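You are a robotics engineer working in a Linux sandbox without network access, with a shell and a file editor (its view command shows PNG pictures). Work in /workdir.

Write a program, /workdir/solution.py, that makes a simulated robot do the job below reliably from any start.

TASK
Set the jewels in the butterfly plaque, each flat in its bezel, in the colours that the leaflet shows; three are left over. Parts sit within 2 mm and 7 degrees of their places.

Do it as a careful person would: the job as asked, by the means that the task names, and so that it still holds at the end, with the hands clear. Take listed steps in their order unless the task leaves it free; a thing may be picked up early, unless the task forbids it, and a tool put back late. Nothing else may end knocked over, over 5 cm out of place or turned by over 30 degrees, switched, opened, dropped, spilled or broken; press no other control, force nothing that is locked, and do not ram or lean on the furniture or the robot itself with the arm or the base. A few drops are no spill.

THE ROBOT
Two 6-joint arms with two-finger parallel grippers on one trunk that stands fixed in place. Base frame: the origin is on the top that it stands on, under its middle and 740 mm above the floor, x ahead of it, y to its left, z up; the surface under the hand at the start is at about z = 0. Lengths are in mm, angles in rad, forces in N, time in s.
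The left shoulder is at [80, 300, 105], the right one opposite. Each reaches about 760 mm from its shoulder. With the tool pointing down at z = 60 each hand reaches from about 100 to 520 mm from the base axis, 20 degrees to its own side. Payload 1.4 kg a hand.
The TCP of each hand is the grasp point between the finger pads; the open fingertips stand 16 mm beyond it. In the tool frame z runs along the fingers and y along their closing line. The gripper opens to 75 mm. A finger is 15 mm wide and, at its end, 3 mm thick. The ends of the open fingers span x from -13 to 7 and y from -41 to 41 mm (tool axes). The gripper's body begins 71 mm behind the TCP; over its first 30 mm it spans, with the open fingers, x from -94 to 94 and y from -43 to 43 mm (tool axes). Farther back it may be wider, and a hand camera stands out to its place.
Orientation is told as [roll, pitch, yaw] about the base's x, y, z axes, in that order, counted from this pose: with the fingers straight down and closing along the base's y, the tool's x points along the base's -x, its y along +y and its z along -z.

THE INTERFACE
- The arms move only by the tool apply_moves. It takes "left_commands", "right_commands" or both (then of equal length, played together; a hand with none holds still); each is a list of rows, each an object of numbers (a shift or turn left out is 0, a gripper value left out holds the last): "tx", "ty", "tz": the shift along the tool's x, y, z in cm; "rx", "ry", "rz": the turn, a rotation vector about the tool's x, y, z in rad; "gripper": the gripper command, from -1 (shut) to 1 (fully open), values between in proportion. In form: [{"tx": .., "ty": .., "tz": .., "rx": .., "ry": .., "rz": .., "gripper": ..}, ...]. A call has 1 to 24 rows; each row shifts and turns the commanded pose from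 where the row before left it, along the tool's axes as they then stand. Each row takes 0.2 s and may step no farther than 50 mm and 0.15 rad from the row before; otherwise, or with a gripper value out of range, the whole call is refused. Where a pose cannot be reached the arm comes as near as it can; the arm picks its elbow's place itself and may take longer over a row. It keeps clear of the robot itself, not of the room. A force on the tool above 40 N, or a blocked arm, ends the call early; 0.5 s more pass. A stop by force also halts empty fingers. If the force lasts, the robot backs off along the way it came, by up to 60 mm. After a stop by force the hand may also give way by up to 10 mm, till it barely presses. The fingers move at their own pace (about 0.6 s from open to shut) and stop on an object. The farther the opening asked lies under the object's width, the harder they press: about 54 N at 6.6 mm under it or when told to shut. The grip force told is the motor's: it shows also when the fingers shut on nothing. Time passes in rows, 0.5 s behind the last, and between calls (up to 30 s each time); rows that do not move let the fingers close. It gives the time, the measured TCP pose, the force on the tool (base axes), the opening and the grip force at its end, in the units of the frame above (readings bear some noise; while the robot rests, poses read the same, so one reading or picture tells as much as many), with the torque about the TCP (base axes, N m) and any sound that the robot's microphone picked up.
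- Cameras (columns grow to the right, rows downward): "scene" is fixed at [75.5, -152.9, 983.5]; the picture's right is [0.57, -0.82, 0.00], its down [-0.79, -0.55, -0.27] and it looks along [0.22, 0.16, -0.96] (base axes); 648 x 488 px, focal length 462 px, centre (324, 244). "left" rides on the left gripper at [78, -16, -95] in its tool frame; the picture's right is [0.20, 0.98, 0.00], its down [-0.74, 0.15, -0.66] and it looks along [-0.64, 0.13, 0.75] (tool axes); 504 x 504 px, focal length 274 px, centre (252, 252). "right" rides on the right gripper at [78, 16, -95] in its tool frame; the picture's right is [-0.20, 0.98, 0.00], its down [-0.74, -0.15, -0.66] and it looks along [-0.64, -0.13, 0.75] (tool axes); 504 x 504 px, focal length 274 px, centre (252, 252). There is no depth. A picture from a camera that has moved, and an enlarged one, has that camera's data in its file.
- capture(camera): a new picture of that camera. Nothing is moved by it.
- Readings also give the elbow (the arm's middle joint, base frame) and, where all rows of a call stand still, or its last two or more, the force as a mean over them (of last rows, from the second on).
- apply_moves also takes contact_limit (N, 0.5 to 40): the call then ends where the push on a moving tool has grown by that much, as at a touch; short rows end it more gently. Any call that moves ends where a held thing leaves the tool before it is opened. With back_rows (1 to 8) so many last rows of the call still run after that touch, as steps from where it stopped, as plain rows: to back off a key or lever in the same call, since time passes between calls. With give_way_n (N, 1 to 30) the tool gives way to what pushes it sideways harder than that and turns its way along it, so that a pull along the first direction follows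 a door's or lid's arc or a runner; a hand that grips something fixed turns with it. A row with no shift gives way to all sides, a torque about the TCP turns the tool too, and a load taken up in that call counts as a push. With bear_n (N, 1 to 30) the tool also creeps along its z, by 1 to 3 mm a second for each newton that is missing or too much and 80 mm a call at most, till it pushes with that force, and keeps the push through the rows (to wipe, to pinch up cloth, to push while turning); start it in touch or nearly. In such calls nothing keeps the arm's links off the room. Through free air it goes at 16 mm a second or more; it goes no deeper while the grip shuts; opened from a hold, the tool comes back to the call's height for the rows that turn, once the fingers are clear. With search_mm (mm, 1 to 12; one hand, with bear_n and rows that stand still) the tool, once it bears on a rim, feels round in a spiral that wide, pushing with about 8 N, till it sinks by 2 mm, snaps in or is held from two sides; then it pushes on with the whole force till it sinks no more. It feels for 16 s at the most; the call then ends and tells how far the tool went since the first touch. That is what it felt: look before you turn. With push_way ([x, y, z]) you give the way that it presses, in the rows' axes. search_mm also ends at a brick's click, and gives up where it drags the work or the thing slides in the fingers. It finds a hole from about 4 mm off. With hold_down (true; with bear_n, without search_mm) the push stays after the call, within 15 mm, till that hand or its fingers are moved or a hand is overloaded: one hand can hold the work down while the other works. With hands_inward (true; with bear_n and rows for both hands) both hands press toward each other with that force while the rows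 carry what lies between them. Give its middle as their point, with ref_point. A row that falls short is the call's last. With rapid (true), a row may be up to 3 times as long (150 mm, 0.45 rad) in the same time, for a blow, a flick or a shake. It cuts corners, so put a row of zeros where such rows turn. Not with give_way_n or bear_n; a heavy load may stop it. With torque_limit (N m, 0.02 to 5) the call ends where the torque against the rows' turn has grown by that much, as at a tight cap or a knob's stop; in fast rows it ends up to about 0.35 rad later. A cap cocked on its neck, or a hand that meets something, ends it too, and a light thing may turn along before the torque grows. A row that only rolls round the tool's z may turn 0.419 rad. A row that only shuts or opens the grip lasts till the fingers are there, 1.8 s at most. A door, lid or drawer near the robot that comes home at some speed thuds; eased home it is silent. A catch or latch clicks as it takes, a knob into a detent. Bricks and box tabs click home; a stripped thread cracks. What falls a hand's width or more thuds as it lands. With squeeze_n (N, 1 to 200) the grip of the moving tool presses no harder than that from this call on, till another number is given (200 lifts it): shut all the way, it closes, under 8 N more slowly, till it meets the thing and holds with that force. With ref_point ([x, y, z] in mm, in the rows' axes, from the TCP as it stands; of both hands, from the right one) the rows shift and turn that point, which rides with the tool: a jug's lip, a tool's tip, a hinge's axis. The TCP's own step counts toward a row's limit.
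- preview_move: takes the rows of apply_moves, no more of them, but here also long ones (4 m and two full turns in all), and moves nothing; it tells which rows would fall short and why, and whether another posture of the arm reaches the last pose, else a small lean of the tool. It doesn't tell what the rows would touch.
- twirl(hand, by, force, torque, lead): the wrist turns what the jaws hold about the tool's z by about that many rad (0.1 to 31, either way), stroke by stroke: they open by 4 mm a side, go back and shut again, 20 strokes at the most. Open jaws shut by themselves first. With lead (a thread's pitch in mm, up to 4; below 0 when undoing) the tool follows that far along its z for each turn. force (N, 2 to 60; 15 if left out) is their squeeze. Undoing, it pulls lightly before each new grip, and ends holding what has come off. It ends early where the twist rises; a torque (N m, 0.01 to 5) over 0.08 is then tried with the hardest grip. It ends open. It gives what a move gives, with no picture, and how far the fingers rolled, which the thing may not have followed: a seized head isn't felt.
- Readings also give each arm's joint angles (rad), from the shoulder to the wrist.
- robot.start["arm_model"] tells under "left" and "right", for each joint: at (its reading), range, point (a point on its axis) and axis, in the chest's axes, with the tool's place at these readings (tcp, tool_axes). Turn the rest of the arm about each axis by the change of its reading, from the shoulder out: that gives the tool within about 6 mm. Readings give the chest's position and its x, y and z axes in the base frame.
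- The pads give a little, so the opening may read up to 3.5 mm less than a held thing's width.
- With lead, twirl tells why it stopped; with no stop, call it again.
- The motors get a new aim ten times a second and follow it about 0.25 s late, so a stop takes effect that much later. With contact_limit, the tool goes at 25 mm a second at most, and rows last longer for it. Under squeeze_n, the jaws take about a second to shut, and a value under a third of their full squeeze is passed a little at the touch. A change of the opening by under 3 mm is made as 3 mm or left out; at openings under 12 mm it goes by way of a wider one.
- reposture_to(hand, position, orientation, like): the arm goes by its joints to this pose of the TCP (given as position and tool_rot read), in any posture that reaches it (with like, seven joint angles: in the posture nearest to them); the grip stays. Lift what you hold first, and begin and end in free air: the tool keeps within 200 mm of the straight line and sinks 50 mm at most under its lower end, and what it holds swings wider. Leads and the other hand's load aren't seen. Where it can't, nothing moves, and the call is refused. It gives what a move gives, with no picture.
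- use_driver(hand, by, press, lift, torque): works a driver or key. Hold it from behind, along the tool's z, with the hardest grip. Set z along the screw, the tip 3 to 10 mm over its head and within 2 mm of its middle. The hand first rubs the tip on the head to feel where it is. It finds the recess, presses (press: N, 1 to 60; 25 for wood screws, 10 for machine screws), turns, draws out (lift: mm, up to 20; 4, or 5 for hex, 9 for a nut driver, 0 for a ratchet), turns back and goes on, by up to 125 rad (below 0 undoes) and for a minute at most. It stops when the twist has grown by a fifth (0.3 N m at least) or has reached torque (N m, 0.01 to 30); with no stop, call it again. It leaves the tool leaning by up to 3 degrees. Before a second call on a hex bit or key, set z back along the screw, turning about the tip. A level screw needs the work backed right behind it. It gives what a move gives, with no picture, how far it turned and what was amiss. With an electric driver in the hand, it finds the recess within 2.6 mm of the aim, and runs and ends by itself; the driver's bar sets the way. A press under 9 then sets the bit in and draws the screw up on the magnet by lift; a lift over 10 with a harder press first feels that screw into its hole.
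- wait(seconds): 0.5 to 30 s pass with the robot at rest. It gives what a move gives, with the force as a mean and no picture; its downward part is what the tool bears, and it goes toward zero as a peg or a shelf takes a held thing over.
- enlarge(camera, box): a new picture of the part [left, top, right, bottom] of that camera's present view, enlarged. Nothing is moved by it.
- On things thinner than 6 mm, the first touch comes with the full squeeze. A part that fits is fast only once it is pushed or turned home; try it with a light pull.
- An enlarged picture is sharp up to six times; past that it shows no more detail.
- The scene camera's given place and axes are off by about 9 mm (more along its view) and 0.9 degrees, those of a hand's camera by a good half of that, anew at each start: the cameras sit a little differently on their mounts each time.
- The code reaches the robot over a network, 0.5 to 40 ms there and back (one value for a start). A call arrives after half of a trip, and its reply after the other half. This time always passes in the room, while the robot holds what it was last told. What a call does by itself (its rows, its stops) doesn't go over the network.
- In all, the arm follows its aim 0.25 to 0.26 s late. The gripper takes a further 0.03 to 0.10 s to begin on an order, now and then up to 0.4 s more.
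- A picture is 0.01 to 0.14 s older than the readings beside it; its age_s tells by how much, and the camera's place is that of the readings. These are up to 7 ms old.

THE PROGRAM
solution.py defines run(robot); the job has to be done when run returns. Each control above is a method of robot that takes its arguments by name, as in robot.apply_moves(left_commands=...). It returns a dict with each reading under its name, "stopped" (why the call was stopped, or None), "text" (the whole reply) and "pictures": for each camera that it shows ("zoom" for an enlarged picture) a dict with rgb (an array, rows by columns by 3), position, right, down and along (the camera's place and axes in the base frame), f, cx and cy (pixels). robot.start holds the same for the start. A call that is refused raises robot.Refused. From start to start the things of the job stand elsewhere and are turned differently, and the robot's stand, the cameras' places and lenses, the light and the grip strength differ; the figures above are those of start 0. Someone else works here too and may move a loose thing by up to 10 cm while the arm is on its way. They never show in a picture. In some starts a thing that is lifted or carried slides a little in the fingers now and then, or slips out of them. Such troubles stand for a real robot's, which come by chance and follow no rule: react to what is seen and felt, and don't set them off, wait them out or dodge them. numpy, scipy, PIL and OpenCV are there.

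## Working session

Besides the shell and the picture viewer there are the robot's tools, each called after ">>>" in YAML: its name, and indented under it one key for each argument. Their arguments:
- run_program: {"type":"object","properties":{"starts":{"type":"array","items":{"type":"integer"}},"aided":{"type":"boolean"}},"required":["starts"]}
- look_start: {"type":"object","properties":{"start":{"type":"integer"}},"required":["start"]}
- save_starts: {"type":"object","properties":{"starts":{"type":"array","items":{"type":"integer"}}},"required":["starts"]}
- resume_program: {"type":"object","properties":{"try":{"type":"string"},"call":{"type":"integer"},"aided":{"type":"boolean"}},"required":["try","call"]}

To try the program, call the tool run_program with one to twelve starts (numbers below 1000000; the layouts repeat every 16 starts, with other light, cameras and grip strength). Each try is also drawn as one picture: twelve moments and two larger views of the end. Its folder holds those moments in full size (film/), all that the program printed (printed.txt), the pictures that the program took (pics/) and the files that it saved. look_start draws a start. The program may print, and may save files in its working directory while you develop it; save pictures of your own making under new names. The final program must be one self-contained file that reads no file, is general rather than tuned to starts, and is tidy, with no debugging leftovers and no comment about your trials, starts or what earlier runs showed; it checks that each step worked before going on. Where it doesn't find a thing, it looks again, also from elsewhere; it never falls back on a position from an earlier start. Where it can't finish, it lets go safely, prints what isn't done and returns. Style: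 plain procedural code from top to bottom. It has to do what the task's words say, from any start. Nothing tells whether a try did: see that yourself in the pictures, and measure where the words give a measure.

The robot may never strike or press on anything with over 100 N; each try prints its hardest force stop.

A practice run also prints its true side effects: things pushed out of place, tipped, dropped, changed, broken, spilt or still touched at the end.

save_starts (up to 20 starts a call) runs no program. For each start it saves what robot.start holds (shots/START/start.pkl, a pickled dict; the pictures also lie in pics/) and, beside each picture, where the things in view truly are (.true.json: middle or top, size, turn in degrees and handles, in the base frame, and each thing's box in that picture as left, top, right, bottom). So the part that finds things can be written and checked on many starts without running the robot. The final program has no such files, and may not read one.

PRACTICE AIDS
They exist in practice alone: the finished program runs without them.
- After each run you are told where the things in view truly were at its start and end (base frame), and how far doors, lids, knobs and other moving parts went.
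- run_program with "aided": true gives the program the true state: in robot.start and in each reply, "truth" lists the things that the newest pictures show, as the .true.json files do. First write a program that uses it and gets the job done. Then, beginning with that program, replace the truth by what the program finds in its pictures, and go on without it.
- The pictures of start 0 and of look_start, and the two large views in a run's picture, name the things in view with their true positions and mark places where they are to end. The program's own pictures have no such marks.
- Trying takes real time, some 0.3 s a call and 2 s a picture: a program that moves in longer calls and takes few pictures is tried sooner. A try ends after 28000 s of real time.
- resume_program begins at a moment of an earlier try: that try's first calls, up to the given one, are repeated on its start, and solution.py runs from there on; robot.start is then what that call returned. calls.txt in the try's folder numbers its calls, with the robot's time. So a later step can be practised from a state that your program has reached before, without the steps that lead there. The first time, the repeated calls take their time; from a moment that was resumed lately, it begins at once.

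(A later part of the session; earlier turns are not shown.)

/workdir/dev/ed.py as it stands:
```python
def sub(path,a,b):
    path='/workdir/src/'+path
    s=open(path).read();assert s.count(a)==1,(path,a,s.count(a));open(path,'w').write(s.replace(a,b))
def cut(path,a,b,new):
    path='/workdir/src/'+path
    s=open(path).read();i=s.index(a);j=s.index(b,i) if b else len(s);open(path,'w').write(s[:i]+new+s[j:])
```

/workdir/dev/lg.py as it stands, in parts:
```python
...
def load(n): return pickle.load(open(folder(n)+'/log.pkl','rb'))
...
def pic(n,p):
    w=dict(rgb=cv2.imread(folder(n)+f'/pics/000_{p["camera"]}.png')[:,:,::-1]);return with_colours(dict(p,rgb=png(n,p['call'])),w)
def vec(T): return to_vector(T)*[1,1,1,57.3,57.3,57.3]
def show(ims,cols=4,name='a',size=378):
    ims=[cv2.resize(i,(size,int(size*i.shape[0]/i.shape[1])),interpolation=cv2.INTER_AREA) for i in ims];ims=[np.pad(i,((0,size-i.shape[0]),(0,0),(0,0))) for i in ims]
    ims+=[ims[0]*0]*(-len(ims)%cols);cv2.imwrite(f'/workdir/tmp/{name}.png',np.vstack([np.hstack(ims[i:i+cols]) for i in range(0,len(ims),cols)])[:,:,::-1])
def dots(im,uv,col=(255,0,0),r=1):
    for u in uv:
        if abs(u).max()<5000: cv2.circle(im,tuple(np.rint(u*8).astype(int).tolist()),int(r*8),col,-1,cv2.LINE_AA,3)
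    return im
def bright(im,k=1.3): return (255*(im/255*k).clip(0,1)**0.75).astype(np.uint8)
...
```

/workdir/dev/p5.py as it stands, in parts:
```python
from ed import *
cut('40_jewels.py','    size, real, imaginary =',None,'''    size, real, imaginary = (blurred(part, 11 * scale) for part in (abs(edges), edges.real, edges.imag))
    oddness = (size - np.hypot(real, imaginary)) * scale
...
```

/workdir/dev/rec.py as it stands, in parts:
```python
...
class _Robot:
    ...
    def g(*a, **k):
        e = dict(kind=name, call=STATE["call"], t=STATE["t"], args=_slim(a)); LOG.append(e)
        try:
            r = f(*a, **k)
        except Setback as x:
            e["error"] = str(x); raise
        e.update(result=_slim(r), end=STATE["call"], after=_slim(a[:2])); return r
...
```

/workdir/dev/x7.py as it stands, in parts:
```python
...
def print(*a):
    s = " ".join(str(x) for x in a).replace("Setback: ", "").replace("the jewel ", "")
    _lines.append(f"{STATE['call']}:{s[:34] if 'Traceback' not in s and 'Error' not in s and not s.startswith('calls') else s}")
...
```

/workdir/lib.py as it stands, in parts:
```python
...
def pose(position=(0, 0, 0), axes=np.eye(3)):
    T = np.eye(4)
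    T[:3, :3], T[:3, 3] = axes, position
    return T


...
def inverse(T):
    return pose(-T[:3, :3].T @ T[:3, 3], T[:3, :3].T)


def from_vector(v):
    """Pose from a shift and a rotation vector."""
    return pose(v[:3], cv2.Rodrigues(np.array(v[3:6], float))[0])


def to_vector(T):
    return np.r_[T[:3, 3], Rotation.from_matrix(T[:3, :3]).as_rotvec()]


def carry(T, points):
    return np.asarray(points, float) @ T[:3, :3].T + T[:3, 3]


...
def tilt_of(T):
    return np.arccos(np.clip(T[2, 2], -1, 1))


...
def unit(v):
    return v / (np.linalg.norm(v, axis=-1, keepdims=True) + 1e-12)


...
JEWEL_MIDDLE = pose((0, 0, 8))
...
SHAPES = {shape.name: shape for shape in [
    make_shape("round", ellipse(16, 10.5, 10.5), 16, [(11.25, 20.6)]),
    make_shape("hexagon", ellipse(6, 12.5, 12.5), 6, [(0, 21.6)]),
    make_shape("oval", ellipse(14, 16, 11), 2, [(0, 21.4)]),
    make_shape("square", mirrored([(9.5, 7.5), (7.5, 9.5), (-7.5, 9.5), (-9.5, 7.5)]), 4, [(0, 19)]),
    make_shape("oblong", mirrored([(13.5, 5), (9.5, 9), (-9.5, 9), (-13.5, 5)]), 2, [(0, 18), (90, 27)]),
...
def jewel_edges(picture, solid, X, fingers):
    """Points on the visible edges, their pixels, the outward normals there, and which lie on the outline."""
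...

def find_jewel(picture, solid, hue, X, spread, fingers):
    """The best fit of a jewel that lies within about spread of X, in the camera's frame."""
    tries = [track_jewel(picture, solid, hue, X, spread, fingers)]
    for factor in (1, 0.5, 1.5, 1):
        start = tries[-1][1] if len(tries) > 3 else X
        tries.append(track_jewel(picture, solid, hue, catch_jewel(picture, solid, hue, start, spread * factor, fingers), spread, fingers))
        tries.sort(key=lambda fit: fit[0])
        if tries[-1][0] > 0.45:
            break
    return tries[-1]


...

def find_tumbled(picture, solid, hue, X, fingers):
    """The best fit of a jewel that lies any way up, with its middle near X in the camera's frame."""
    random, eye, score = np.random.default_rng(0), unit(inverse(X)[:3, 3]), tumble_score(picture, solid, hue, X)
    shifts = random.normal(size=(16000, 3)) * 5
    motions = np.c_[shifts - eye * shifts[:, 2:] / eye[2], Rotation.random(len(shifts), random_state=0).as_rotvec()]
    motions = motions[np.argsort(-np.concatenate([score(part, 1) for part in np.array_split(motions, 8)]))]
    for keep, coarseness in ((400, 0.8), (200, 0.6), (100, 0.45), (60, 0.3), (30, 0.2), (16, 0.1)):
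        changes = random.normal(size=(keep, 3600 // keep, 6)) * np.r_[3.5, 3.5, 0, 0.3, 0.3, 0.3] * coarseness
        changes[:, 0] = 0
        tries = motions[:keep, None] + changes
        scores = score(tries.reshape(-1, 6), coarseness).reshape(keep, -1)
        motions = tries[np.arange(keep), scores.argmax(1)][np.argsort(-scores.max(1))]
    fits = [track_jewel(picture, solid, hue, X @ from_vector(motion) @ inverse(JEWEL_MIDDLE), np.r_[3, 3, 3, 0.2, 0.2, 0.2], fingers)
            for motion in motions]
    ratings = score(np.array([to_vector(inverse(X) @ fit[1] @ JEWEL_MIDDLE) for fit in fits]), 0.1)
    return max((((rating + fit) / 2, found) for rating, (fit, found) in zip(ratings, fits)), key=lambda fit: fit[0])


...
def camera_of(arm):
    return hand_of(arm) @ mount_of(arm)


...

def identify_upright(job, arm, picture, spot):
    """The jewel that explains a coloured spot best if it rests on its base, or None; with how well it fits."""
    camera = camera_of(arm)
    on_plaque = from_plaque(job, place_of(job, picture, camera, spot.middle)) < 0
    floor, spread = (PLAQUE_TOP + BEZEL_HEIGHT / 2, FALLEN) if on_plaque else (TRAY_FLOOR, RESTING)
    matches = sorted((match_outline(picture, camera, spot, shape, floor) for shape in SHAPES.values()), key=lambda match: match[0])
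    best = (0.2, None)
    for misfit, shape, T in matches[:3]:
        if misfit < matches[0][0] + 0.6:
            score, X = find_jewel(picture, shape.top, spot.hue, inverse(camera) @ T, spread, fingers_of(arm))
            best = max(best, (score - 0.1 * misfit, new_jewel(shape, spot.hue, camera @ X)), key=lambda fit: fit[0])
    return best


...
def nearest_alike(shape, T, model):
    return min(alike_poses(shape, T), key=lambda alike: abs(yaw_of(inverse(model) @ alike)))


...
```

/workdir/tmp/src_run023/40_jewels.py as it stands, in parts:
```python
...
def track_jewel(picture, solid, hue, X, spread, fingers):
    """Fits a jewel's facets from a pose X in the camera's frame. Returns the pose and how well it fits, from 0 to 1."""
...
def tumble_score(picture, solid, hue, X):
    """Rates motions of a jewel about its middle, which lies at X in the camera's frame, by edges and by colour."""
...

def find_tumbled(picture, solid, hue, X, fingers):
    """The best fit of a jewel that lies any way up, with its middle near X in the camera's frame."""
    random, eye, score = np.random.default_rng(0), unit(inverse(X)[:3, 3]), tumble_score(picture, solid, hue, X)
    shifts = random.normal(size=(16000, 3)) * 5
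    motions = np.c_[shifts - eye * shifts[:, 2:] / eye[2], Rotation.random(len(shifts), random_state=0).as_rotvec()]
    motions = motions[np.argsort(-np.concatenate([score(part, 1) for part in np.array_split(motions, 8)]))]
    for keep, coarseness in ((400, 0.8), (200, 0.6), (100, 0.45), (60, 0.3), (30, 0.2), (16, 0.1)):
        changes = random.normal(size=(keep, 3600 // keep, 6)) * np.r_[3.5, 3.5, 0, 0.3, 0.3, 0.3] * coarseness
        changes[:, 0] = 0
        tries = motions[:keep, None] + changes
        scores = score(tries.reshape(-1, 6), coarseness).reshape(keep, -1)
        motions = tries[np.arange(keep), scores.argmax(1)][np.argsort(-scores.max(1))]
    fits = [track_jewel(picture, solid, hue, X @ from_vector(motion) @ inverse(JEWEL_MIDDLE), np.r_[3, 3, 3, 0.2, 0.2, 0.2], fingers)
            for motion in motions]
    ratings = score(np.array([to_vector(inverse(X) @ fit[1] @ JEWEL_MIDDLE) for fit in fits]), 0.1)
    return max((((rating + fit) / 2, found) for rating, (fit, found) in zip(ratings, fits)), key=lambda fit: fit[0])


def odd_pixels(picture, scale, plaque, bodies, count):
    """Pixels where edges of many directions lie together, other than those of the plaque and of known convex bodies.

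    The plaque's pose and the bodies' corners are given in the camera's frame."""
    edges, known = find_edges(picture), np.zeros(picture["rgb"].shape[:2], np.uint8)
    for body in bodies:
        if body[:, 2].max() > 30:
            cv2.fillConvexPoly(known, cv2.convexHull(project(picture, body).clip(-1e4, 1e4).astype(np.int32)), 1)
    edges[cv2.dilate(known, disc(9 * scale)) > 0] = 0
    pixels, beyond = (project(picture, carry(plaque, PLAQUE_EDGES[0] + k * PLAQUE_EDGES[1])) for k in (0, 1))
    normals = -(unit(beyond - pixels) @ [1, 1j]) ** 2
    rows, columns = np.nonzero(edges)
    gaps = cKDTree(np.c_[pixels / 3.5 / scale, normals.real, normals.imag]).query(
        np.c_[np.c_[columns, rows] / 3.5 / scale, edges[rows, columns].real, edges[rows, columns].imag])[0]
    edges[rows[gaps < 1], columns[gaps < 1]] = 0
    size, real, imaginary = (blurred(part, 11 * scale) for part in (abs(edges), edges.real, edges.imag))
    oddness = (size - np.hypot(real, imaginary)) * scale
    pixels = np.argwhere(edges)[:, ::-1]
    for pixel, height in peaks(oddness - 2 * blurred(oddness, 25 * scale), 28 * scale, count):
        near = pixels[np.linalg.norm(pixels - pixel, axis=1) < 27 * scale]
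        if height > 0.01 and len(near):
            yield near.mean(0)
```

>>> run_program:
  starts: [1,4,7,8,13,14]
  aided: true

```text
start 1: the program ran to its end; ended at 1278 s after 853 calls; force stops 0; side effects: none; picture: runs/024_start1/film.png
truly, at the start (base frame, mm): butterfly plaque middle [336.0, 9.0, 12.0], turned 85.0 degrees; yellow round jewel middle [372.0, 282.0, 12.0], turned -1.0 degrees; red oblong jewel middle [191.0, -295.0, 12.0], turned 21.0 degrees; blue marquise jewel middle [277.0, -336.0, 12.0], turned 31.0 degrees; purple teardrop jewel middle [216.0, -359.0, 12.0], turned 4.0 degrees; pink round jewel middle [307.0, 272.0, 12.0], turned -17.0 degrees; teal hexagon jewel middle [253.0, -272.0, 12.0], turned 40.0 degrees; green oval jewel middle [362.0, 349.0, 12.0], turned 20.0 degrees; orange square jewel middle [297.0, 339.0, 12.0], turned 9.0 degrees; purple teardrop jewel middle [379.0, -226.0, 12.0], turned 42.0 degrees; pink round jewel middle [231.0, 330.0, 12.0], turned 12.0 degrees; teal hexagon jewel middle [401.0, -291.0, 12.0], turned 54.0 degrees; green oval jewel middle [437.0, 291.0, 12.0], turned -12.0 degrees; orange square jewel middle [316.0, -250.0, 12.0], turned 24.0 degrees; blue round jewel middle [427.0, 359.0, 12.0], turned 7.0 degrees; jewel tray middle [334.0, 310.0, 5.0], turned -82.0 degrees
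truly, at the end (base frame, mm): butterfly plaque middle [336.0, 9.0, 12.0], turned 85.0 degrees; yellow round jewel middle [372.0, 282.0, 12.0], turned -1.0 degrees; red oblong jewel middle [191.0, -295.0, 12.0], turned 21.0 degrees; blue marquise jewel middle [377.0, 5.0, 28.0], turned -5.0 degrees; purple teardrop jewel middle [311.0, 60.0, 28.0], turned -63.0 degrees; pink round jewel middle [307.0, 272.0, 12.0], turned -17.0 degrees; teal hexagon jewel middle [254.0, -273.0, 12.0], turned 40.0 degrees; green oval jewel middle [362.0, 349.0, 12.0], turned 20.0 degrees; orange square jewel middle [297.0, 339.0, 12.0], turned 9.0 degrees; purple teardrop jewel middle [303.0, -37.0, 28.0], turned 53.0 degrees; pink round jewel middle [231.0, 330.0, 12.0], turned 12.0 degrees; teal hexagon jewel middle [401.0, -292.0, 12.0], turned 53.0 degrees; green oval jewel middle [437.0, 291.0, 12.0], turned -12.0 degrees; orange square jewel middle [316.0, -250.0, 12.0], turned 24.0 degrees; green teardrop jewel middle [340.0, -314.0, 12.0], turned 26.0 degrees; jewel tray middle [334.0, 310.0, 5.0], turned -82.0 degrees
88:DROP 0 | 117:lies turned | 141:lies turned | 158:DROP 0 | 190:lies turned | 214:lies turned | 262:DROP 7 | 282:DROP 7 | 302:DROP 7 | 343:DROP 7 | 369:lies turned | 424:is not where it was | 453:lies turned | 477:lies turned | 494:DROP 8 | 522:lies turned | 541:DROP 8 | 561:DROP 8 | 592:lies turned | 598:lies turned | 605:lies turned | 610:lies turned | 615:lies turned | 620:lies turned | 653:lies turned | 659:lies turned | 672:something is in the left hand's wa | 680:lies turned | 685:lies turned | 690:lies turned | 695:lies turned | 730:lies turned | 751:DROP 8 | 782:lies turned | 812:lies turned | 853:calls 853 robot time 1278.3 real 1475 cpu 206

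start 4: the program ran to its end; ended at 839 s after 637 calls; force stops 0; side effects: none; picture: runs/024_start4/film.png
truly, at the start (base frame, mm): butterfly plaque middle [297.0, 0.0, 12.0], turned -14.0 degrees; yellow round jewel middle [343.0, 266.0, 12.0], turned 8.0 degrees; red oblong jewel middle [207.0, -210.0, 12.0], turned -11.0 degrees; blue marquise jewel middle [257.0, -290.0, 12.0], turned -1.0 degrees; purple teardrop jewel middle [194.0, -277.0, 12.0], turned -28.0 degrees; pink round jewel middle [280.0, 247.0, 12.0], turned -8.0 degrees; teal hexagon jewel middle [271.0, -224.0, 12.0], turned 8.0 degrees; green oval jewel middle [324.0, 331.0, 12.0], turned 29.0 degrees; orange square jewel middle [260.0, 312.0, 12.0], turned 18.0 degrees; purple teardrop jewel middle [402.0, -251.0, 12.0], turned 10.0 degrees; pink round jewel middle [197.0, 292.0, 12.0], turned 20.0 degrees; teal hexagon jewel middle [386.0, -318.0, 12.0], turned 22.0 degrees; green oval jewel middle [407.0, 285.0, 12.0], turned -4.0 degrees; orange square jewel middle [336.0, -237.0, 12.0], turned -8.0 degrees; blue round jewel middle [387.0, 350.0, 12.0], turned 16.0 degrees; green teardrop jewel middle [324.0, -304.0, 12.0], turned -6.0 degrees
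truly, at the end (base frame, mm): butterfly plaque middle [297.0, 0.0, 12.0], turned -14.0 degrees; yellow round jewel middle [343.0, 266.0, 12.0], turned 8.0 degrees; red oblong jewel middle [193.0, -233.0, 12.0], turned -15.0 degrees; blue marquise jewel middle [287.0, -41.0, 28.0], turned -103.0 degrees; purple teardrop jewel middle [352.0, 17.0, 28.0], turned -162.0 degrees; pink round jewel middle [280.0, 247.0, 12.0], turned -8.0 degrees; teal hexagon jewel middle [264.0, -254.0, 12.0], turned 8.0 degrees; green oval jewel middle [324.0, 331.0, 12.0], turned 29.0 degrees; orange square jewel middle [260.0, 312.0, 12.0], turned 18.0 degrees; purple teardrop jewel middle [257.0, 40.0, 28.0], turned -46.0 degrees; pink round jewel middle [197.0, 292.0, 12.0], turned 20.0 degrees; teal hexagon jewel middle [364.0, -354.0, 12.0], turned 21.0 degrees; green oval jewel middle [407.0, 285.0, 12.0], turned -4.0 degrees; orange square jewel middle [320.0, -269.0, 12.0], turned -12.0 degrees; green teardrop jewel middle [304.0, -334.0, 12.0], turned -9.0 degrees; jewel tray middle [279.0, -293.0, 5.0], turned -106.0 degrees
86:DROP 0 | 114:the fingers did not close on the j | 121:lies turned | 147:lies turned | 153:something is in the left hand's wa | 182:lies turned | 199:DROP 0 | 241:lies turned | 305:is not where it was | 322:DROP 7 | 343:DROP 7 | 363:DROP 7 | 383:DROP 7 | 453:DROP 8 | 491:DROP 8 | 511:DROP 8 | 539:lies turned | 556:DROP 8 | 590:lies turned | 637:calls 637 robot time 839.4 real 984 cpu 105

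start 7: the program ran to its end; ended at 381 s after 366 calls; force stops 0; side effects: bf gem is still touched; picture: runs/024_start7/film.png
truly, at the start (base frame, mm): butterfly plaque middle [224.0, -10.0, 12.0], turned 18.0 degrees; yellow round jewel middle [335.0, 297.0, 12.0], turned 20.0 degrees; red oblong jewel middle [184.0, -213.0, 12.0], turned 0.0 degrees; blue marquise jewel middle [249.0, -282.0, 12.0], turned 10.0 degrees; purple teardrop jewel middle [184.0, -281.0, 12.0], turned -17.0 degrees; pink round jewel middle [278.0, 265.0, 12.0], turned 4.0 degrees; teal hexagon jewel middle [250.0, -214.0, 12.0], turned 19.0 degrees; green oval jewel middle [302.0, 356.0, 12.0], turned 41.0 degrees; orange square jewel middle [244.0, 324.0, 12.0], turned 30.0 degrees; purple teardrop jewel middle [384.0, -216.0, 12.0], turned 21.0 degrees; pink round jewel middle [187.0, 292.0, 12.0], turned 33.0 degrees; teal hexagon jewel middle [381.0, -285.0, 12.0], turned 32.0 degrees; green oval jewel middle [393.0, 329.0, 12.0], turned 8.0 degrees; orange square jewel middle [316.0, -216.0, 12.0], turned 3.0 degrees; green teardrop jewel middle [316.0, -283.0, 12.0], turned 5.0 degrees; blue round jewel middle [360.0, 388.0, 12.0], turned 28.0 degrees
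truly, at the end (base frame, mm): butterfly plaque middle [224.0, -10.0, 12.0], turned 18.0 degrees; yellow round jewel middle [335.0, 297.0, 12.0], turned 20.0 degrees; red oblong jewel middle [184.0, -213.0, 12.0], turned 0.0 degrees; blue marquise jewel middle [305.0, 339.0, 66.0], turned 87.0 degrees; purple teardrop jewel middle [184.0, -281.0, 12.0], turned -17.0 degrees; pink round jewel middle [278.0, 265.0, 12.0], turned 4.0 degrees; teal hexagon jewel middle [250.0, -214.0, 12.0], turned 19.0 degrees; green oval jewel middle [302.0, 356.0, 12.0], turned 41.0 degrees; orange square jewel middle [244.0, 324.0, 12.0], turned 30.0 degrees; purple teardrop jewel middle [384.0, -217.0, 12.0], turned 21.0 degrees; pink round jewel middle [187.0, 292.0, 12.0], turned 33.0 degrees; teal hexagon jewel middle [381.0, -285.0, 12.0], turned 32.0 degrees; green oval jewel middle [393.0, 329.0, 12.0], turned 8.0 degrees; orange square jewel middle [316.0, -216.0, 12.0], turned 3.0 degrees; jewel tray middle [290.0, 310.0, 5.0], turned -61.0 degrees; blue round jewel middle [360.0, 388.0, 12.0], turned 28.0 degrees
re is no free place for the jew | 309:there is no free place for the jew | 310:there is no free place for the jew | 311:there is no free place for the jew | 312:there is no free place for the jew | 313:there is no free place for the jew | 314:there is no free place for the jew | 315:there is no free place for the jew | 316:there is no free place for the jew | 317:there is no free place for the jew | 318:there is no free place for the jew | 319:there is no free place for the jew | 320:there is no free place for the jew | 321:there is no free place for the jew | 322:there is no free place for the jew | 323:there is no free place for the jew | 324:there is no free place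 for the jew | 325:there is no free place for the jew | 326:there is no free place for the jew | 327:there is no free place for the jew | 328:there is no free place for the jew | 329:there is no free place for the jew | 330:there is no free place for the jew | 331:there is no free place for the jew | 332:there is no free place for the jew | 333:there is no free place for the jew | 334:there is no free place for the jew | 335:there is no free place for the jew | 336:there is no free place for the jew | 337:there is no free place for the jew | 338:there is no free place for the jew | 339:there is no free place for the jew | 340:there is no free place for the jew | 341:there is no free place for the jew | 342:there is no free place for the jew | 343:there is no free place for the jew | 344:there is no free place for the jew | 345:there is no free place for the jew | 346:there is no free place for the jew | 347:there is no free place for the jew | 348:there is no free place for the jew | 349:there is no free place for the jew | 350:there is no free place for the jew | 351:there is no free place for the jew | 352:there is no free place for the jew | 353:there is no free place for the jew | 354:there is no free place for the jew | 355:there is no free place for the jew | 356:there is no free place for the jew | 357:there is no free place for the jew | 358:there is no free place for the jew | 359:there is no free place for the jew | 360:there is no free place for the jew | 361:there is no free place for the jew | 362:there is no free place for the jew | 363:there is no free place for the jew | 364:there is no free place for the jew | 366:Not done: the marquise at (0, -42) | 366:Not done: the teardrop at (-53, 32 | 366:Not done: the teardrop at (53, 32) | 366:calls 366 robot time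 381.3 real 461 cpu 54

start 8: the program ran to its end; ended at 775 s after 613 calls; force stops 0; side effects: none; picture: runs/024_start8/film.png
truly, at the start (base frame, mm): butterfly plaque middle [294.0, 226.0, 12.0], turned -10.0 degrees; yellow round jewel middle [290.0, 448.0, 12.0], turned -23.0 degrees; red oblong jewel middle [241.0, 11.0, 12.0], turned -4.0 degrees; blue marquise jewel middle [301.0, -62.0, 12.0], turned 7.0 degrees; purple teardrop jewel middle [237.0, -57.0, 12.0], turned -21.0 degrees; pink round jewel middle [226.0, 464.0, 12.0], turned -39.0 degrees; teal hexagon jewel middle [306.0, 6.0, 12.0], turned 15.0 degrees; green oval jewel middle [307.0, 514.0, 12.0], turned -2.0 degrees; orange square jewel middle [243.0, 530.0, 12.0], turned -13.0 degrees; purple teardrop jewel middle [440.0, -5.0, 12.0], turned 17.0 degrees; pink round jewel middle [179.0, 546.0, 12.0], turned -11.0 degrees; teal hexagon jewel middle [432.0, -73.0, 12.0], turned 29.0 degrees; green oval jewel middle [354.0, 432.0, 12.0], turned -35.0 degrees; orange square jewel middle [372.0, 0.0, 12.0], turned -1.0 degrees; blue round jewel middle [371.0, 498.0, 12.0], turned -15.0 degrees; leaflet middle [630.0, 203.0, 133.0], turned -90.0 degrees
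truly, at the end (base frame, mm): butterfly plaque middle [294.0, 226.0, 12.0], turned -10.0 degrees; yellow round jewel middle [290.0, 448.0, 12.0], turned -23.0 degrees; red oblong jewel middle [241.0, 12.0, 12.0], turned -4.0 degrees; blue marquise jewel middle [286.0, 185.0, 28.0], turned 79.0 degrees; purple teardrop jewel middle [204.0, 122.0, 8.0], turned 125.0 degrees; pink round jewel middle [226.0, 464.0, 12.0], turned -39.0 degrees; teal hexagon jewel middle [306.0, 6.0, 12.0], turned 15.0 degrees; green oval jewel middle [307.0, 514.0, 12.0], turned -2.0 degrees; orange square jewel middle [243.0, 530.0, 12.0], turned -13.0 degrees; purple teardrop jewel middle [318.0, -58.0, 12.0], turned -69.0 degrees; pink round jewel middle [179.0, 546.0, 12.0], turned -11.0 degrees; teal hexagon jewel middle [432.0, -73.0, 12.0], turned 29.0 degrees; green oval jewel middle [354.0, 432.0, 12.0], turned -35.0 degrees; orange square jewel middle [372.0, 1.0, 12.0], turned -1.0 degrees; pink oval jewel middle [162.0, 480.0, 12.0], turned -24.0 degrees; jewel tray middle [266.0, 489.0, 5.0], turned -104.0 degrees
e is no free place for the jew | 541:there is no free place for the jew | 542:there is no free place for the jew | 543:there is no free place for the jew | 544:there is no free place for the jew | 545:there is no free place for the jew | 546:there is no free place for the jew | 547:there is no free place for the jew | 562:there is no free place for the jew | 563:there is no free place for the jew | 564:there is no free place for the jew | 565:there is no free place for the jew | 566:there is no free place for the jew | 567:there is no free place for the jew | 568:there is no free place for the jew | 569:there is no free place for the jew | 570:there is no free place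 for the jew | 571:there is no free place for the jew | 572:there is no free place for the jew | 573:there is no free place for the jew | 574:there is no free place for the jew | 575:there is no free place for the jew | 576:there is no free place for the jew | 577:there is no free place for the jew | 578:there is no free place for the jew | 579:there is no free place for the jew | 580:there is no free place for the jew | 581:there is no free place for the jew | 582:there is no free place for the jew | 583:there is no free place for the jew | 584:there is no free place for the jew | 585:there is no free place for the jew | 586:there is no free place for the jew | 587:there is no free place for the jew | 588:there is no free place for the jew | 589:there is no free place for the jew | 590:there is no free place for the jew | 591:there is no free place for the jew | 592:there is no free place for the jew | 593:there is no free place for the jew | 594:there is no free place for the jew | 595:there is no free place for the jew | 596:there is no free place for the jew | 597:there is no free place for the jew | 598:there is no free place for the jew | 599:there is no free place for the jew | 600:there is no free place for the jew | 601:there is no free place for the jew | 602:there is no free place for the jew | 603:there is no free place for the jew | 604:there is no free place for the jew | 605:there is no free place for the jew | 606:there is no free place for the jew | 607:there is no free place for the jew | 608:there is no free place for the jew | 609:there is no free place for the jew | 610:there is no free place for the jew | 611:there is no free place for the jew | 613:Not done: the teardrop at (-53, 32 | 613:Not done: the teardrop at (53, 32) | 613:calls 613 robot time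 774.9 real 901 cpu 101

start 13: the program ran to its end; ended at 1429 s after 938 calls; force stops 0; side effects: none; picture: runs/024_start13/film.png
truly, at the start (base frame, mm): butterfly plaque middle [352.0, 217.0, 12.0], turned -86.0 degrees; yellow round jewel middle [333.0, 442.0, 12.0], turned -19.0 degrees; red oblong jewel middle [135.0, -74.0, 12.0], turned 20.0 degrees; blue marquise jewel middle [220.0, -116.0, 12.0], turned 31.0 degrees; purple teardrop jewel middle [159.0, -138.0, 12.0], turned 4.0 degrees; pink round jewel middle [268.0, 453.0, 12.0], turned -35.0 degrees; teal hexagon jewel middle [197.0, -52.0, 12.0], turned 40.0 degrees; green oval jewel middle [344.0, 509.0, 12.0], turned 3.0 degrees; orange square jewel middle [279.0, 520.0, 12.0], turned -9.0 degrees; purple teardrop jewel middle [323.0, -7.0, 12.0], turned 42.0 degrees; pink round jewel middle [214.0, 530.0, 12.0], turned -6.0 degrees; teal hexagon jewel middle [344.0, -73.0, 12.0], turned 53.0 degrees; green oval jewel middle [398.0, 431.0, 12.0], turned -30.0 degrees; orange square jewel middle [259.0, -30.0, 12.0], turned 23.0 degrees; pink oval jewel middle [203.0, 463.0, 12.0], turned -20.0 degrees; jewel tray middle [306.0, 481.0, 5.0], turned -99.0 degrees
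truly, at the end (base frame, mm): butterfly plaque middle [352.0, 217.0, 12.0], turned -86.0 degrees; yellow round jewel middle [333.0, 442.0, 12.0], turned -19.0 degrees; red oblong jewel middle [135.0, -72.0, 12.0], turned 20.0 degrees; blue marquise jewel middle [310.0, 213.0, 28.0], turned -176.0 degrees; purple teardrop jewel middle [377.0, 267.0, 28.0], turned -118.0 degrees; pink round jewel middle [268.0, 453.0, 12.0], turned -35.0 degrees; teal hexagon jewel middle [198.0, -50.0, 12.0], turned 40.0 degrees; green oval jewel middle [344.0, 509.0, 12.0], turned 3.0 degrees; orange square jewel middle [279.0, 520.0, 12.0], turned -9.0 degrees; purple teardrop jewel middle [384.0, 171.0, 28.0], turned 126.0 degrees; pink round jewel middle [214.0, 530.0, 12.0], turned -6.0 degrees; teal hexagon jewel middle [345.0, -70.0, 12.0], turned 53.0 degrees; green oval jewel middle [398.0, 431.0, 12.0], turned -30.0 degrees; orange square jewel middle [260.0, -28.0, 12.0], turned 23.0 degrees; pink oval jewel middle [203.0, 463.0, 12.0], turned -20.0 degrees; jewel tray middle [306.0, 481.0, 5.0], turned -99.0 degrees
97:DROP 0 | 117:DROP 0 | 145:lies turned | 196:DROP 7 | 232:lies turned | 249:DROP 7 | 280:DROP 7 | 289:lies turned | 295:lies turned | 320:lies turned | 337:DROP 7 | 345:lies turned | 350:lies turned | 355:lies turned | 378:is not where it was | 428:lies turned | 433:lies turned | 438:lies turned | 443:lies turned | 468:lies turned | 473:lies turned | 478:lies turned | 502:lies turned | 541:DROP 8 | 562:DROP 8 | 577:is not between the open fingers | 603:is not where it was | 684:DROP 8 | 705:DROP 8 | 776:lies turned | 844:lies turned | 872:is not where it was | 901:lies turned | 938:calls 938 robot time 1429.2 real 1759 cpu 292

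start 14: the program ran to its end; ended at 423 s after 378 calls; force stops 0; side effects: bf gem is still touched; picture: runs/024_start14/film.png
truly, at the start (base frame, mm): butterfly plaque middle [250.0, -89.0, 12.0], turned 160.0 degrees; yellow round jewel middle [311.0, 145.0, 12.0], turned 1.0 degrees; red oblong jewel middle [220.0, -343.0, 12.0], turned 3.0 degrees; blue marquise jewel middle [289.0, -408.0, 12.0], turned 14.0 degrees; pink round jewel middle [246.0, 134.0, 12.0], turned -16.0 degrees; teal hexagon jewel middle [286.0, -340.0, 12.0], turned 23.0 degrees; green oval jewel middle [300.0, 212.0, 12.0], turned 22.0 degrees; orange square jewel middle [235.0, 201.0, 12.0], turned 11.0 degrees; purple teardrop jewel middle [420.0, -334.0, 12.0], turned 25.0 degrees; pink round jewel middle [170.0, 189.0, 12.0], turned 13.0 degrees; teal hexagon jewel middle [421.0, -402.0, 12.0], turned 36.0 degrees; green oval jewel middle [376.0, 156.0, 12.0], turned -11.0 degrees; orange square jewel middle [352.0, -337.0, 12.0], turned 6.0 degrees; blue round jewel middle [365.0, 223.0, 12.0], turned 9.0 degrees; green teardrop jewel middle [357.0, -405.0, 12.0], turned 9.0 degrees; jewel tray middle [321.0, -373.0, 5.0], turned -88.0 degrees
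truly, at the end (base frame, mm): butterfly plaque middle [250.0, -89.0, 12.0], turned 160.0 degrees; yellow round jewel middle [311.0, 145.0, 12.0], turned 1.0 degrees; red oblong jewel middle [220.0, -343.0, 12.0], turned 3.0 degrees; blue marquise jewel middle [311.0, 299.0, 64.0], turned 90.0 degrees; purple teardrop jewel middle [225.0, -411.0, 12.0], turned -13.0 degrees; pink round jewel middle [246.0, 134.0, 12.0], turned -16.0 degrees; teal hexagon jewel middle [286.0, -340.0, 12.0], turned 23.0 degrees; green oval jewel middle [300.0, 212.0, 12.0], turned 22.0 degrees; orange square jewel middle [235.0, 201.0, 12.0], turned 11.0 degrees; purple teardrop jewel middle [420.0, -334.0, 12.0], turned 25.0 degrees; pink round jewel middle [170.0, 189.0, 12.0], turned 13.0 degrees; teal hexagon jewel middle [421.0, -402.0, 12.0], turned 36.0 degrees; green oval jewel middle [376.0, 156.0, 12.0], turned -11.0 degrees; orange square jewel middle [352.0, -337.0, 12.0], turned 6.0 degrees; blue round jewel middle [365.0, 223.0, 12.0], turned 9.0 degrees; green teardrop jewel middle [357.0, -405.0, 12.0], turned 9.0 degrees
re is no free place for the jew | 321:there is no free place for the jew | 322:there is no free place for the jew | 323:there is no free place for the jew | 324:there is no free place for the jew | 325:there is no free place for the jew | 326:there is no free place for the jew | 327:there is no free place for the jew | 328:there is no free place for the jew | 329:there is no free place for the jew | 330:there is no free place for the jew | 331:there is no free place for the jew | 332:there is no free place for the jew | 333:there is no free place for the jew | 334:there is no free place for the jew | 335:there is no free place for the jew | 336:there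 is no free place for the jew | 337:there is no free place for the jew | 338:there is no free place for the jew | 339:there is no free place for the jew | 340:there is no free place for the jew | 341:there is no free place for the jew | 342:there is no free place for the jew | 343:there is no free place for the jew | 344:there is no free place for the jew | 345:there is no free place for the jew | 346:there is no free place for the jew | 347:there is no free place for the jew | 348:there is no free place for the jew | 349:there is no free place for the jew | 350:there is no free place for the jew | 351:there is no free place for the jew | 352:there is no free place for the jew | 353:there is no free place for the jew | 354:there is no free place for the jew | 355:there is no free place for the jew | 356:there is no free place for the jew | 357:there is no free place for the jew | 358:there is no free place for the jew | 359:there is no free place for the jew | 360:there is no free place for the jew | 361:there is no free place for the jew | 362:there is no free place for the jew | 363:there is no free place for the jew | 364:there is no free place for the jew | 365:there is no free place for the jew | 366:there is no free place for the jew | 367:there is no free place for the jew | 368:there is no free place for the jew | 369:there is no free place for the jew | 370:there is no free place for the jew | 371:there is no free place for the jew | 372:there is no free place for the jew | 373:there is no free place for the jew | 374:there is no free place for the jew | 375:there is no free place for the jew | 376:there is no free place for the jew | 378:Not done: the marquise at (0, -42) | 378:Not done: the teardrop at (-53, 32 | 378:Not done: the teardrop at (53, 32) | 378:calls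 378 robot time 422.8 real 523 cpu 67
```

```bash
cd /workdir/dev; cat > t22.py <<'EOF'
from lg import *
NS=SimpleNamespace
# picks: plan tilt/yaw vs seen vs truth
n=sys.argv[1];a,b=int(sys.argv[2]),int(sys.argv[3]);L=load(n);ims=[]
def pitch(g): return np.arctan2(-g[2,0],g[2,2])
for k,e in enumerate(L):
    if e['kind']=='pick' and a<=e['call']<=b:
        pl=e['args'][1];nm=pl['jewel']['shape'];T=pl['start'];H=T@pl['grip']['hand']
        i=[j for j in range(k,len(L)) if L[j]['kind']=='identify'][0];I=L[i];S=I['result']['pose'] if I.get('result') else None
        F=[x for x in L[i:i+12] if x['kind'] in('find_jewel','find_tumbled') and x['call']==I['end'] and x['args'][1][0]==nm]
        tr=[t for t in L[i+1]['r'].get('truth',[]) if nm in t['name'] and 'jewel' in t['name']]
        t=min(tr,key=lambda t:np.linalg.norm(np.array(t['centre'])[:2]-T[:2,3])) if tr else {}
        print(I['end'],pl['arm']['side'][0],nm[:4],'w%.0f lean %.2f'%(pl['grip']['width'],pitch(H)),'plan %.0f'%np.degrees(tilt_of(T)),'seen',None if S is None else '%.0f'%np.degrees(tilt_of(S)),'' if S is None else vec(inverse(T)@nearest_alike(SHAPES[nm],S,T))[3:].round(),'true',t.get('tilt'),t.get('centre'),['%s %.2f'%(x['kind'][5],x['result'][0]) for x in F],e.get('error','')[-20:])
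        if F:
            x=F[-1];P=pic(n,x['args'][0]);im=bright(P['rgb']);dots(im,jewel_edges(P,getattr(SHAPES[nm],x['args'][1][1]),x['result'][1],x['args'][-1])[1],(255,255,255),1.2);cv2.putText(im,f'{I["end"]}',(5,25),0,0.9,(255,255,0),2);ims.append(im)
show(ims[:18],6,size=252)
EOF
python3 t22.py 24/1 585 740; cp ../tmp/a.png ../tmp/b.png; python3 t22.py 24/13 283 505
```

```text
592 r tear w40 lean 0.35 plan 77 seen 91 [ 14.  -0. -36.] true 90 [147.0, -159.0, 11.0] ['t 0.78'] he jewel lies turned
598 l tear w16 lean -0.68 plan 91 seen 93 [  8.  -0. 169.] true 90 [147.0, -159.0, 11.0] ['t 0.64'] he jewel lies turned
605 r tear w36 lean 0.50 plan 93 seen 91 [  -8.    1. -168.] true 90 [147.0, -159.0, 11.0] ['t 0.74'] he jewel lies turned
610 r tear w16 lean 0.35 plan 91 seen 92 [  1.  -2. 136.] true 90 [147.0, -159.0, 11.0] ['t 0.63'] he jewel lies turned
615 r tear w30 lean 0.58 plan 92 seen 93 [ 1. -1. 35.] true 90 [147.0, -159.0, 11.0] ['t 0.67'] he jewel lies turned
620 r tear w38 lean 0.58 plan 93 seen 90 [  -2.    2. -171.] true 90 [147.0, -159.0, 11.0] ['t 0.74'] he jewel lies turned
653 l tear w16 lean -0.25 plan 90 seen 90 [ -1.   1. -30.] true 90 [147.0, -159.0, 11.0] ['t 0.66'] he jewel lies turned
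659 r tear w30 lean 0.50 plan 90 seen 90 [ 1. -1. 30.] true 90 [147.0, -159.0, 11.0] ['t 0.78'] he jewel lies turned
666 l tear w16 lean 0.58 plan 90 seen 90 [-1.  1.  0.] true 90 [147.0, -159.0, 11.0] ['t 0.68']  the left hand's way
680 r tear w16 lean 0.00 plan 90 seen 92 [  3.  -0. -21.] true 90 [147.0, -159.0, 11.0] ['t 0.67'] he jewel lies turned
685 r tear w35 lean -0.68 plan 92 seen 90 [-2. -0. 20.] true 90 [147.0, -159.0, 11.0] ['j 0.13', 't 0.84'] he jewel lies turned
690 r tear w16 lean 0.35 plan 90 seen 92 [  1.  -2. 137.] true 90 [147.0, -159.0, 11.0] ['t 0.62'] he jewel lies turned
695 r tear w28 lean 0.50 plan 92 seen 91 [  -1.    2. -136.] true 90 [147.0, -159.0, 11.0] ['t 0.75'] he jewel lies turned
701 l tear w16 lean -0.50 plan 91 seen 90 [-1.  1.  1.] true 90 [147.0, -159.0, 11.0] ['t 0.73'] 
730 r tear w30 lean -0.68 plan 44 seen 0 [-31. -32.   8.] true 0 [161.0, 52.0, 8.0] ['j 0.63'] he jewel lies turned
736 l tear w27 lean 0.00 plan 0 seen 0 [0. 0. 1.] true 0 [161.0, 52.0, 8.0] ['j 0.50'] 
289 r tear w41 lean 0.58 plan 90 seen 91 [   1.   -1. -137.] true 90 [227.0, 28.0, 13.0] ['t 0.81'] he jewel lies turned
295 r tear w30 lean -0.50 plan 91 seen 90 [ -0.   1. 137.] true 90 [227.0, 28.0, 13.0] ['j 0.14', 't 0.81'] he jewel lies turned
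301 r tear w41 lean 0.58 plan 90 seen 90 [ 0.  0. -1.] true 90 [227.0, 28.0, 13.0] ['t 0.83'] 
320 l tear w27 lean -0.00 plan 10 seen 0 [ 9. -0. -0.] true 0 [311.0, -23.0, 12.0] ['j 0.50'] he jewel lies turned
325 l tear w27 lean -0.01 plan 0 seen 0 [1. 0. 0.] true 0 [311.0, -23.0, 12.0] ['j 0.42'] 
345 l tear w33 lean 0.50 plan 86 seen 89 [  3.  -6. -81.] true 90 [410.0, 253.0, 31.0] ['t 0.54'] he jewel lies turned
350 l tear w16 lean -0.00 plan 89 seen 90 [  0.   1. -64.] true 90 [410.0, 253.0, 31.0] ['t 0.70'] he jewel lies turned
355 l tear w28 lean 0.58 plan 90 seen 90 [ -1.   1. 170.] true 90 [410.0, 253.0, 31.0] ['t 0.63'] he jewel lies turned
361 l tear w28 lean -0.50 plan 90 seen None  true 90 [410.0, 253.0, 31.0] ['j 0.13', 't 0.47', 't 0.41']  is not where it was
428 l tear w16 lean -0.25 plan 90 seen 88 [   4.    0. -159.] true 90 [410.0, 253.0, 31.0] ['t 0.53'] he jewel lies turned
433 l tear w33 lean -0.50 plan 88 seen 91 [ -5.  -1. 158.] true 90 [410.0, 253.0, 31.0] ['j 0.14', 't 0.65'] he jewel lies turned
438 l tear w16 lean -0.82 plan 91 seen 91 [ -0.  -0. -29.] true 90 [410.0, 253.0, 31.0] ['t 0.59'] he jewel lies turned
443 l tear w42 lean -0.82 plan 91 seen 91 [ 0. -0. 29.] true 90 [410.0, 253.0, 31.0] ['t 0.65'] he jewel lies turned
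448 l tear w16 lean -0.50 plan 91 seen 90 [ 0.  0. -0.] true 90 [410.0, 253.0, 31.0] ['t 0.67'] 
468 l tear w30 lean -0.25 plan 51 seen 90 [-47.   2. -17.] true 90 [441.0, 52.0, 11.0] ['t 0.71'] he jewel lies turned
473 l tear w16 lean -0.25 plan 90 seen 91 [ 0.  1. 57.] true 90 [441.0, 52.0, 11.0] ['t 0.68'] he jewel lies turned
478 l tear w29 lean -0.68 plan 91 seen 91 [ -1.  -0. -57.] true 90 [441.0, 52.0, 11.0] ['j 0.09', 't 0.66'] he jewel lies turned
483 l tear w16 lean -0.68 plan 91 seen 91 [ 1.  0. -1.] true 90 [441.0, 52.0, 11.0] ['t 0.64'] 
502 r tear w30 lean 0.35 plan 43 seen 1 [ 22. -36.  -6.] true 0 [308.0, -14.0, 12.0] ['j 0.60'] he jewel lies turned
508 r tear w27 lean -0.01 plan 1 seen 0 [ 1. -0.  0.] true 0 [308.0, -14.0, 12.0] ['j 0.61'] 
```

View /workdir/tmp/b.png

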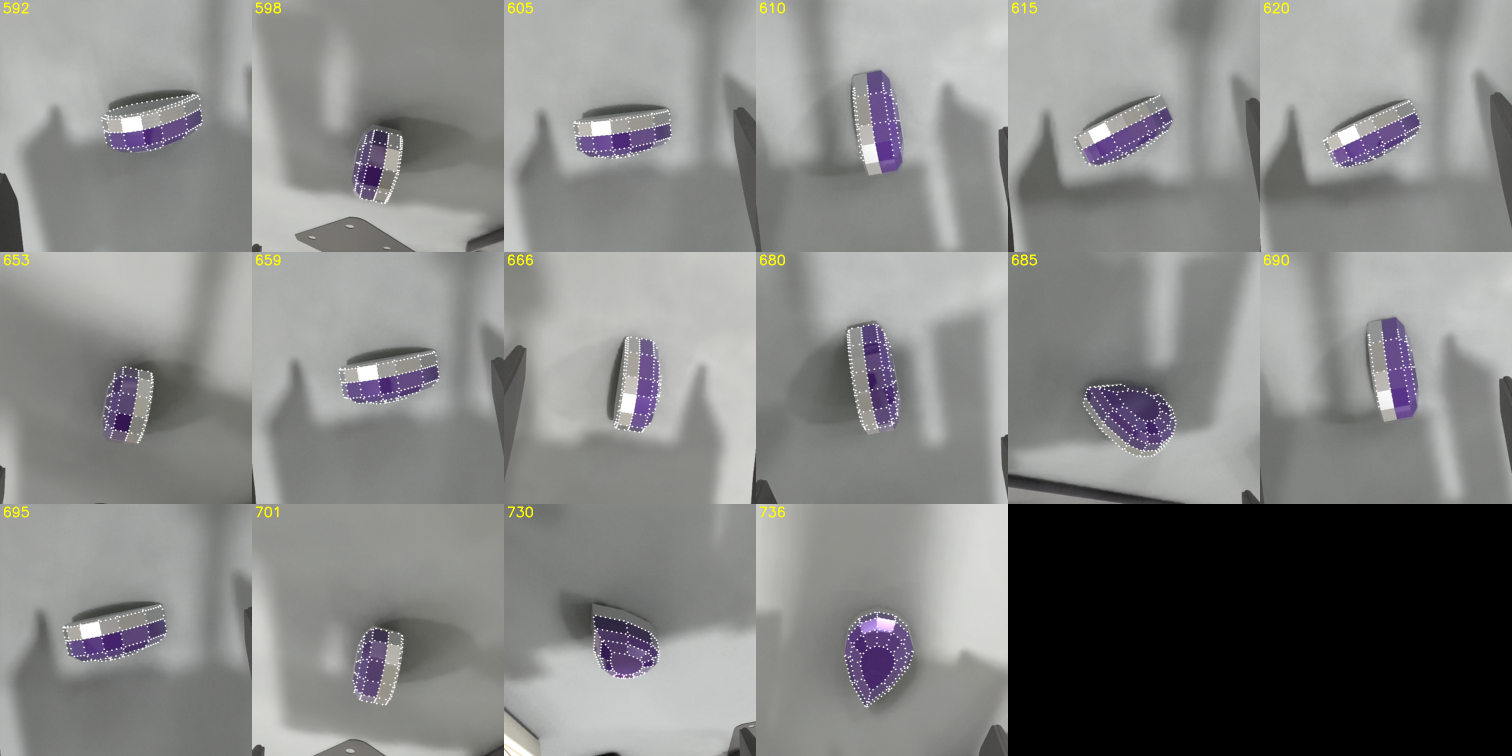

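```bash
cd /workdir/dev; cat > e.py <<'EOF'
from ed import *
cut('40_jewels.py','def find_tumbled','def odd_pixels','''def fit_tumbled(picture, solid, hue, X, fingers, score, motions):
    """Narrows many motions of a jewel down to the one that fits best. Returns its rating and the jewel's pose."""
    random = np.random.default_rng(0)
    motions = motions[np.argsort(-np.concatenate([score(part, 1) for part in np.array_split(motions, 8)]))]
    for keep, coarseness in ((400, 0.8), (200, 0.6), (100, 0.45), (60, 0.3), (30, 0.2), (16, 0.1)):
        changes = random.normal(size=(keep, 3600 // keep, 6)) * np.r_[3.5, 3.5, 0, 0.3, 0.3, 0.3] * coarseness
        changes[:, 0] = 0
        tries = motions[:keep, None] + changes
        scores = score(tries.reshape(-1, 6), coarseness).reshape(keep, -1)
        motions = tries[np.arange(keep), scores.argmax(1)][np.argsort(-scores.max(1))]
    fits = [track_jewel(picture, solid, hue, X @ from_vector(motion) @ inverse(JEWEL_MIDDLE), np.r_[3, 3, 3, 0.2, 0.2, 0.2], fingers)
            for motion in motions]
    ratings = score(np.array([to_vector(inverse(X) @ fit[1] @ JEWEL_MIDDLE) for fit in fits]), 0.1)
    return max((((rating + fit) / 2, found) for rating, (fit, found) in zip(ratings, fits)), key=lambda fit: fit[0])


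def find_tumbled(picture, solid, hue, X, fingers):
    """The best fit of a jewel that lies any way up, with its middle near X in the camera's frame.

    Edge-on its spin about its own axis shows little, so that is searched once more."""
    random, eye, score = np.random.default_rng(0), unit(inverse(X)[:3, 3]), tumble_score(picture, solid, hue, X)
    shifts = random.normal(size=(16000, 3)) * 5
    shifts -= eye * shifts[:, 2:] / eye[2]
    best = fit_tumbled(picture, solid, hue, X, fingers, score, np.c_[shifts, Rotation.random(16000, random_state=0).as_rotvec()])
    if best[0] < 0.4:
        return best
    middle = inverse(X) @ best[1] @ JEWEL_MIDDLE
    spins = Rotation.from_matrix(middle[:3, :3]) * Rotation.from_rotvec(np.outer(np.linspace(0, 2 * np.pi, 6000), (0, 0, 1)))
    motions = np.c_[middle[:3, 3] - eye * middle[2, 3] / eye[2] + 0.8 * shifts[:6000], spins.as_rotvec()]
    return max(best, fit_tumbled(picture, solid, hue, X, fingers, score, motions), key=lambda fit: fit[0])


''')
EOF
python3 e.py; ../build.sh; cat > t23.py <<'EOF'
from lg import *
NS=SimpleNamespace
import time
def spin(T): return round(np.degrees(np.arctan2(T[2,1],T[2,0])))
for n,a,b in [('24/1',585,705),('24/13',283,305),('24/13',340,450),('24/13',465,485)][int(sys.argv[1])::2]:
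    L=load(n)
    for k,e in enumerate(L):
        if e['kind']=='find_tumbled' and a<=e['call']<=b and e['result'][0]>0.4:
            I=[x for x in L[:k] if x['kind']=='identify'][-1];cam=camera_of(NS(**I['args'][1]))
            P=pic(n,e['args'][0]);t0=time.time();s,X=find_tumbled(P,SHAPES[e['args'][1][0]].whole,*e['args'][2:])
            O=cam@e['result'][1];T=cam@X
            print(n,e['call'],'old %.2f'%e['result'][0],spin(O),'new %.2f'%s,spin(T),'tilt %.0f'%np.degrees(tilt_of(T)),(T@JEWEL_MIDDLE)[:3,3].round(),'bottom %.1f'%carry(T,SHAPES['teardrop'].whole.corners)[:,2].min(),'X z %.0f'%(cam@e['args'][3])[2,3],'%.1fs'%(time.time()-t0))
EOF
export OMP_NUM_THREADS=1; python3 t23.py 0 > ../tmp/o.txt & python3 t23.py 1; wait; cat ../tmp/o.txt
```

```text
24/13 285 old 0.77 -99 new 0.77 -99 tilt 90 [235.  36.  17.] bottom 3.6 X z 14 2.3s
24/13 289 old 0.81 37 new 0.77 -106 tilt 90 [237.  35.  12.] bottom -1.1 X z 17 2.2s
24/13 295 old 0.81 -99 new 0.81 -99 tilt 90 [232.  39.  14.] bottom 0.4 X z 9 2.1s
24/13 301 old 0.83 -99 new 0.83 -99 tilt 90 [239.  35.  12.] bottom -2.2 X z 14 2.1s
24/13 468 old 0.71 -112 new 0.71 -112 tilt 90 [445.  63.  16.] bottom 2.1 X z 23 2.1s
24/13 473 old 0.68 -169 new 0.70 -169 tilt 91 [445.  62.  15.] bottom -9.8 X z 16 2.1s
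24/13 478 old 0.66 -112 new 0.66 -112 tilt 91 [442.  60.  16.] bottom 3.0 X z 15 2.3s
24/13 483 old 0.64 -111 new 0.67 -111 tilt 90 [444.  60.  18.] bottom 4.1 X z 16 2.2s
24/1 592 old 0.78 113 new 0.78 113 tilt 91 [ 134. -157.   13.] bottom -0.5 X z 13 2.3s
24/1 598 old 0.64 -56 new 0.64 -56 tilt 93 [ 131. -161.   14.] bottom -0.6 X z 13 2.2s
24/1 605 old 0.74 112 new 0.74 112 tilt 91 [ 135. -157.   12.] bottom -1.5 X z 14 2.1s
24/1 610 old 0.63 -24 new 0.62 111 tilt 91 [ 133. -157.   13.] bottom -0.1 X z 12 2.1s
24/1 615 old 0.67 -59 new 0.67 -58 tilt 93 [ 129. -162.   11.] bottom -3.3 X z 9 2.3s
24/1 620 old 0.74 112 new 0.74 112 tilt 90 [ 136. -157.   12.] bottom -1.2 X z 11 2.2s
24/1 653 old 0.66 142 new 0.66 142 tilt 90 [ 137. -154.   14.] bottom -6.6 X z 12 2.2s
24/1 659 old 0.78 112 new 0.78 112 tilt 90 [ 135. -157.   12.] bottom -1.1 X z 14 2.2s
24/1 666 old 0.68 112 new 0.64 -33 tilt 96 [ 133. -159.   14.] bottom -1.2 X z 12 2.1s
24/1 680 old 0.67 133 new 0.68 112 tilt 90 [ 135. -155.   11.] bottom -2.5 X z 11 2.1s
24/1 685 old 0.84 113 new 0.84 113 tilt 90 [ 139. -160.   14.] bottom 0.4 X z 13 2.2s
24/1 690 old 0.62 -24 new 0.64 7 tilt 93 [ 135. -156.   12.] bottom -3.5 X z 14 2.0s
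24/1 695 old 0.75 112 new 0.75 112 tilt 91 [ 135. -157.   12.] bottom -1.6 X z 10 2.0s
24/1 701 old 0.73 111 new 0.73 111 tilt 90 [ 135. -155.   15.] bottom 1.3 X z 12 2.0s
24/13 342 old 0.57 43 new 0.55 30 tilt 84 [416. 266.  29.] bottom 13.6 X z 31 2.0s
24/13 345 old 0.54 124 new 0.58 -144 tilt 90 [407. 269.  31.] bottom 10.2 X z 30 2.1s
24/13 350 old 0.70 -172 new 0.70 -172 tilt 90 [410. 263.  32.] bottom 7.1 X z 30 2.0s
24/13 355 old 0.63 18 new 0.69 24 tilt 91 [413. 267.  27.] bottom 11.3 X z 33 2.1s
24/13 361 old 0.47 -108 new 0.45 -110 tilt 88 [402. 253.  29.] bottom 15.4 X z 26 2.3s
24/13 361 old 0.41 -120 new 0.42 -118 tilt 57 [401. 247.  25.] bottom 8.5 X z 26 2.3s
24/13 384 old 0.65 -113 new 0.65 -113 tilt 90 [412. 265.  35.] bottom 21.2 X z 31 2.2s
24/13 425 old 0.55 -9 new 0.55 -8 tilt 179 [213. 154.  10.] bottom 1.4 X z 14 2.3s
24/13 428 old 0.53 46 new 0.54 -171 tilt 90 [412. 265.  32.] bottom 6.4 X z 35 2.2s
24/13 433 old 0.65 -113 new 0.66 -113 tilt 91 [406. 262.  34.] bottom 20.6 X z 30 2.3s
24/13 438 old 0.59 -84 new 0.61 -112 tilt 90 [411. 263.  35.] bottom 22.0 X z 34 2.2s
24/13 443 old 0.65 -112 new 0.65 -112 tilt 91 [407. 263.  35.] bottom 21.9 X z 36 2.3s
24/13 448 old 0.67 -112 new 0.66 -112 tilt 90 [412. 263.  35.] bottom 21.1 X z 35 2.3s
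```

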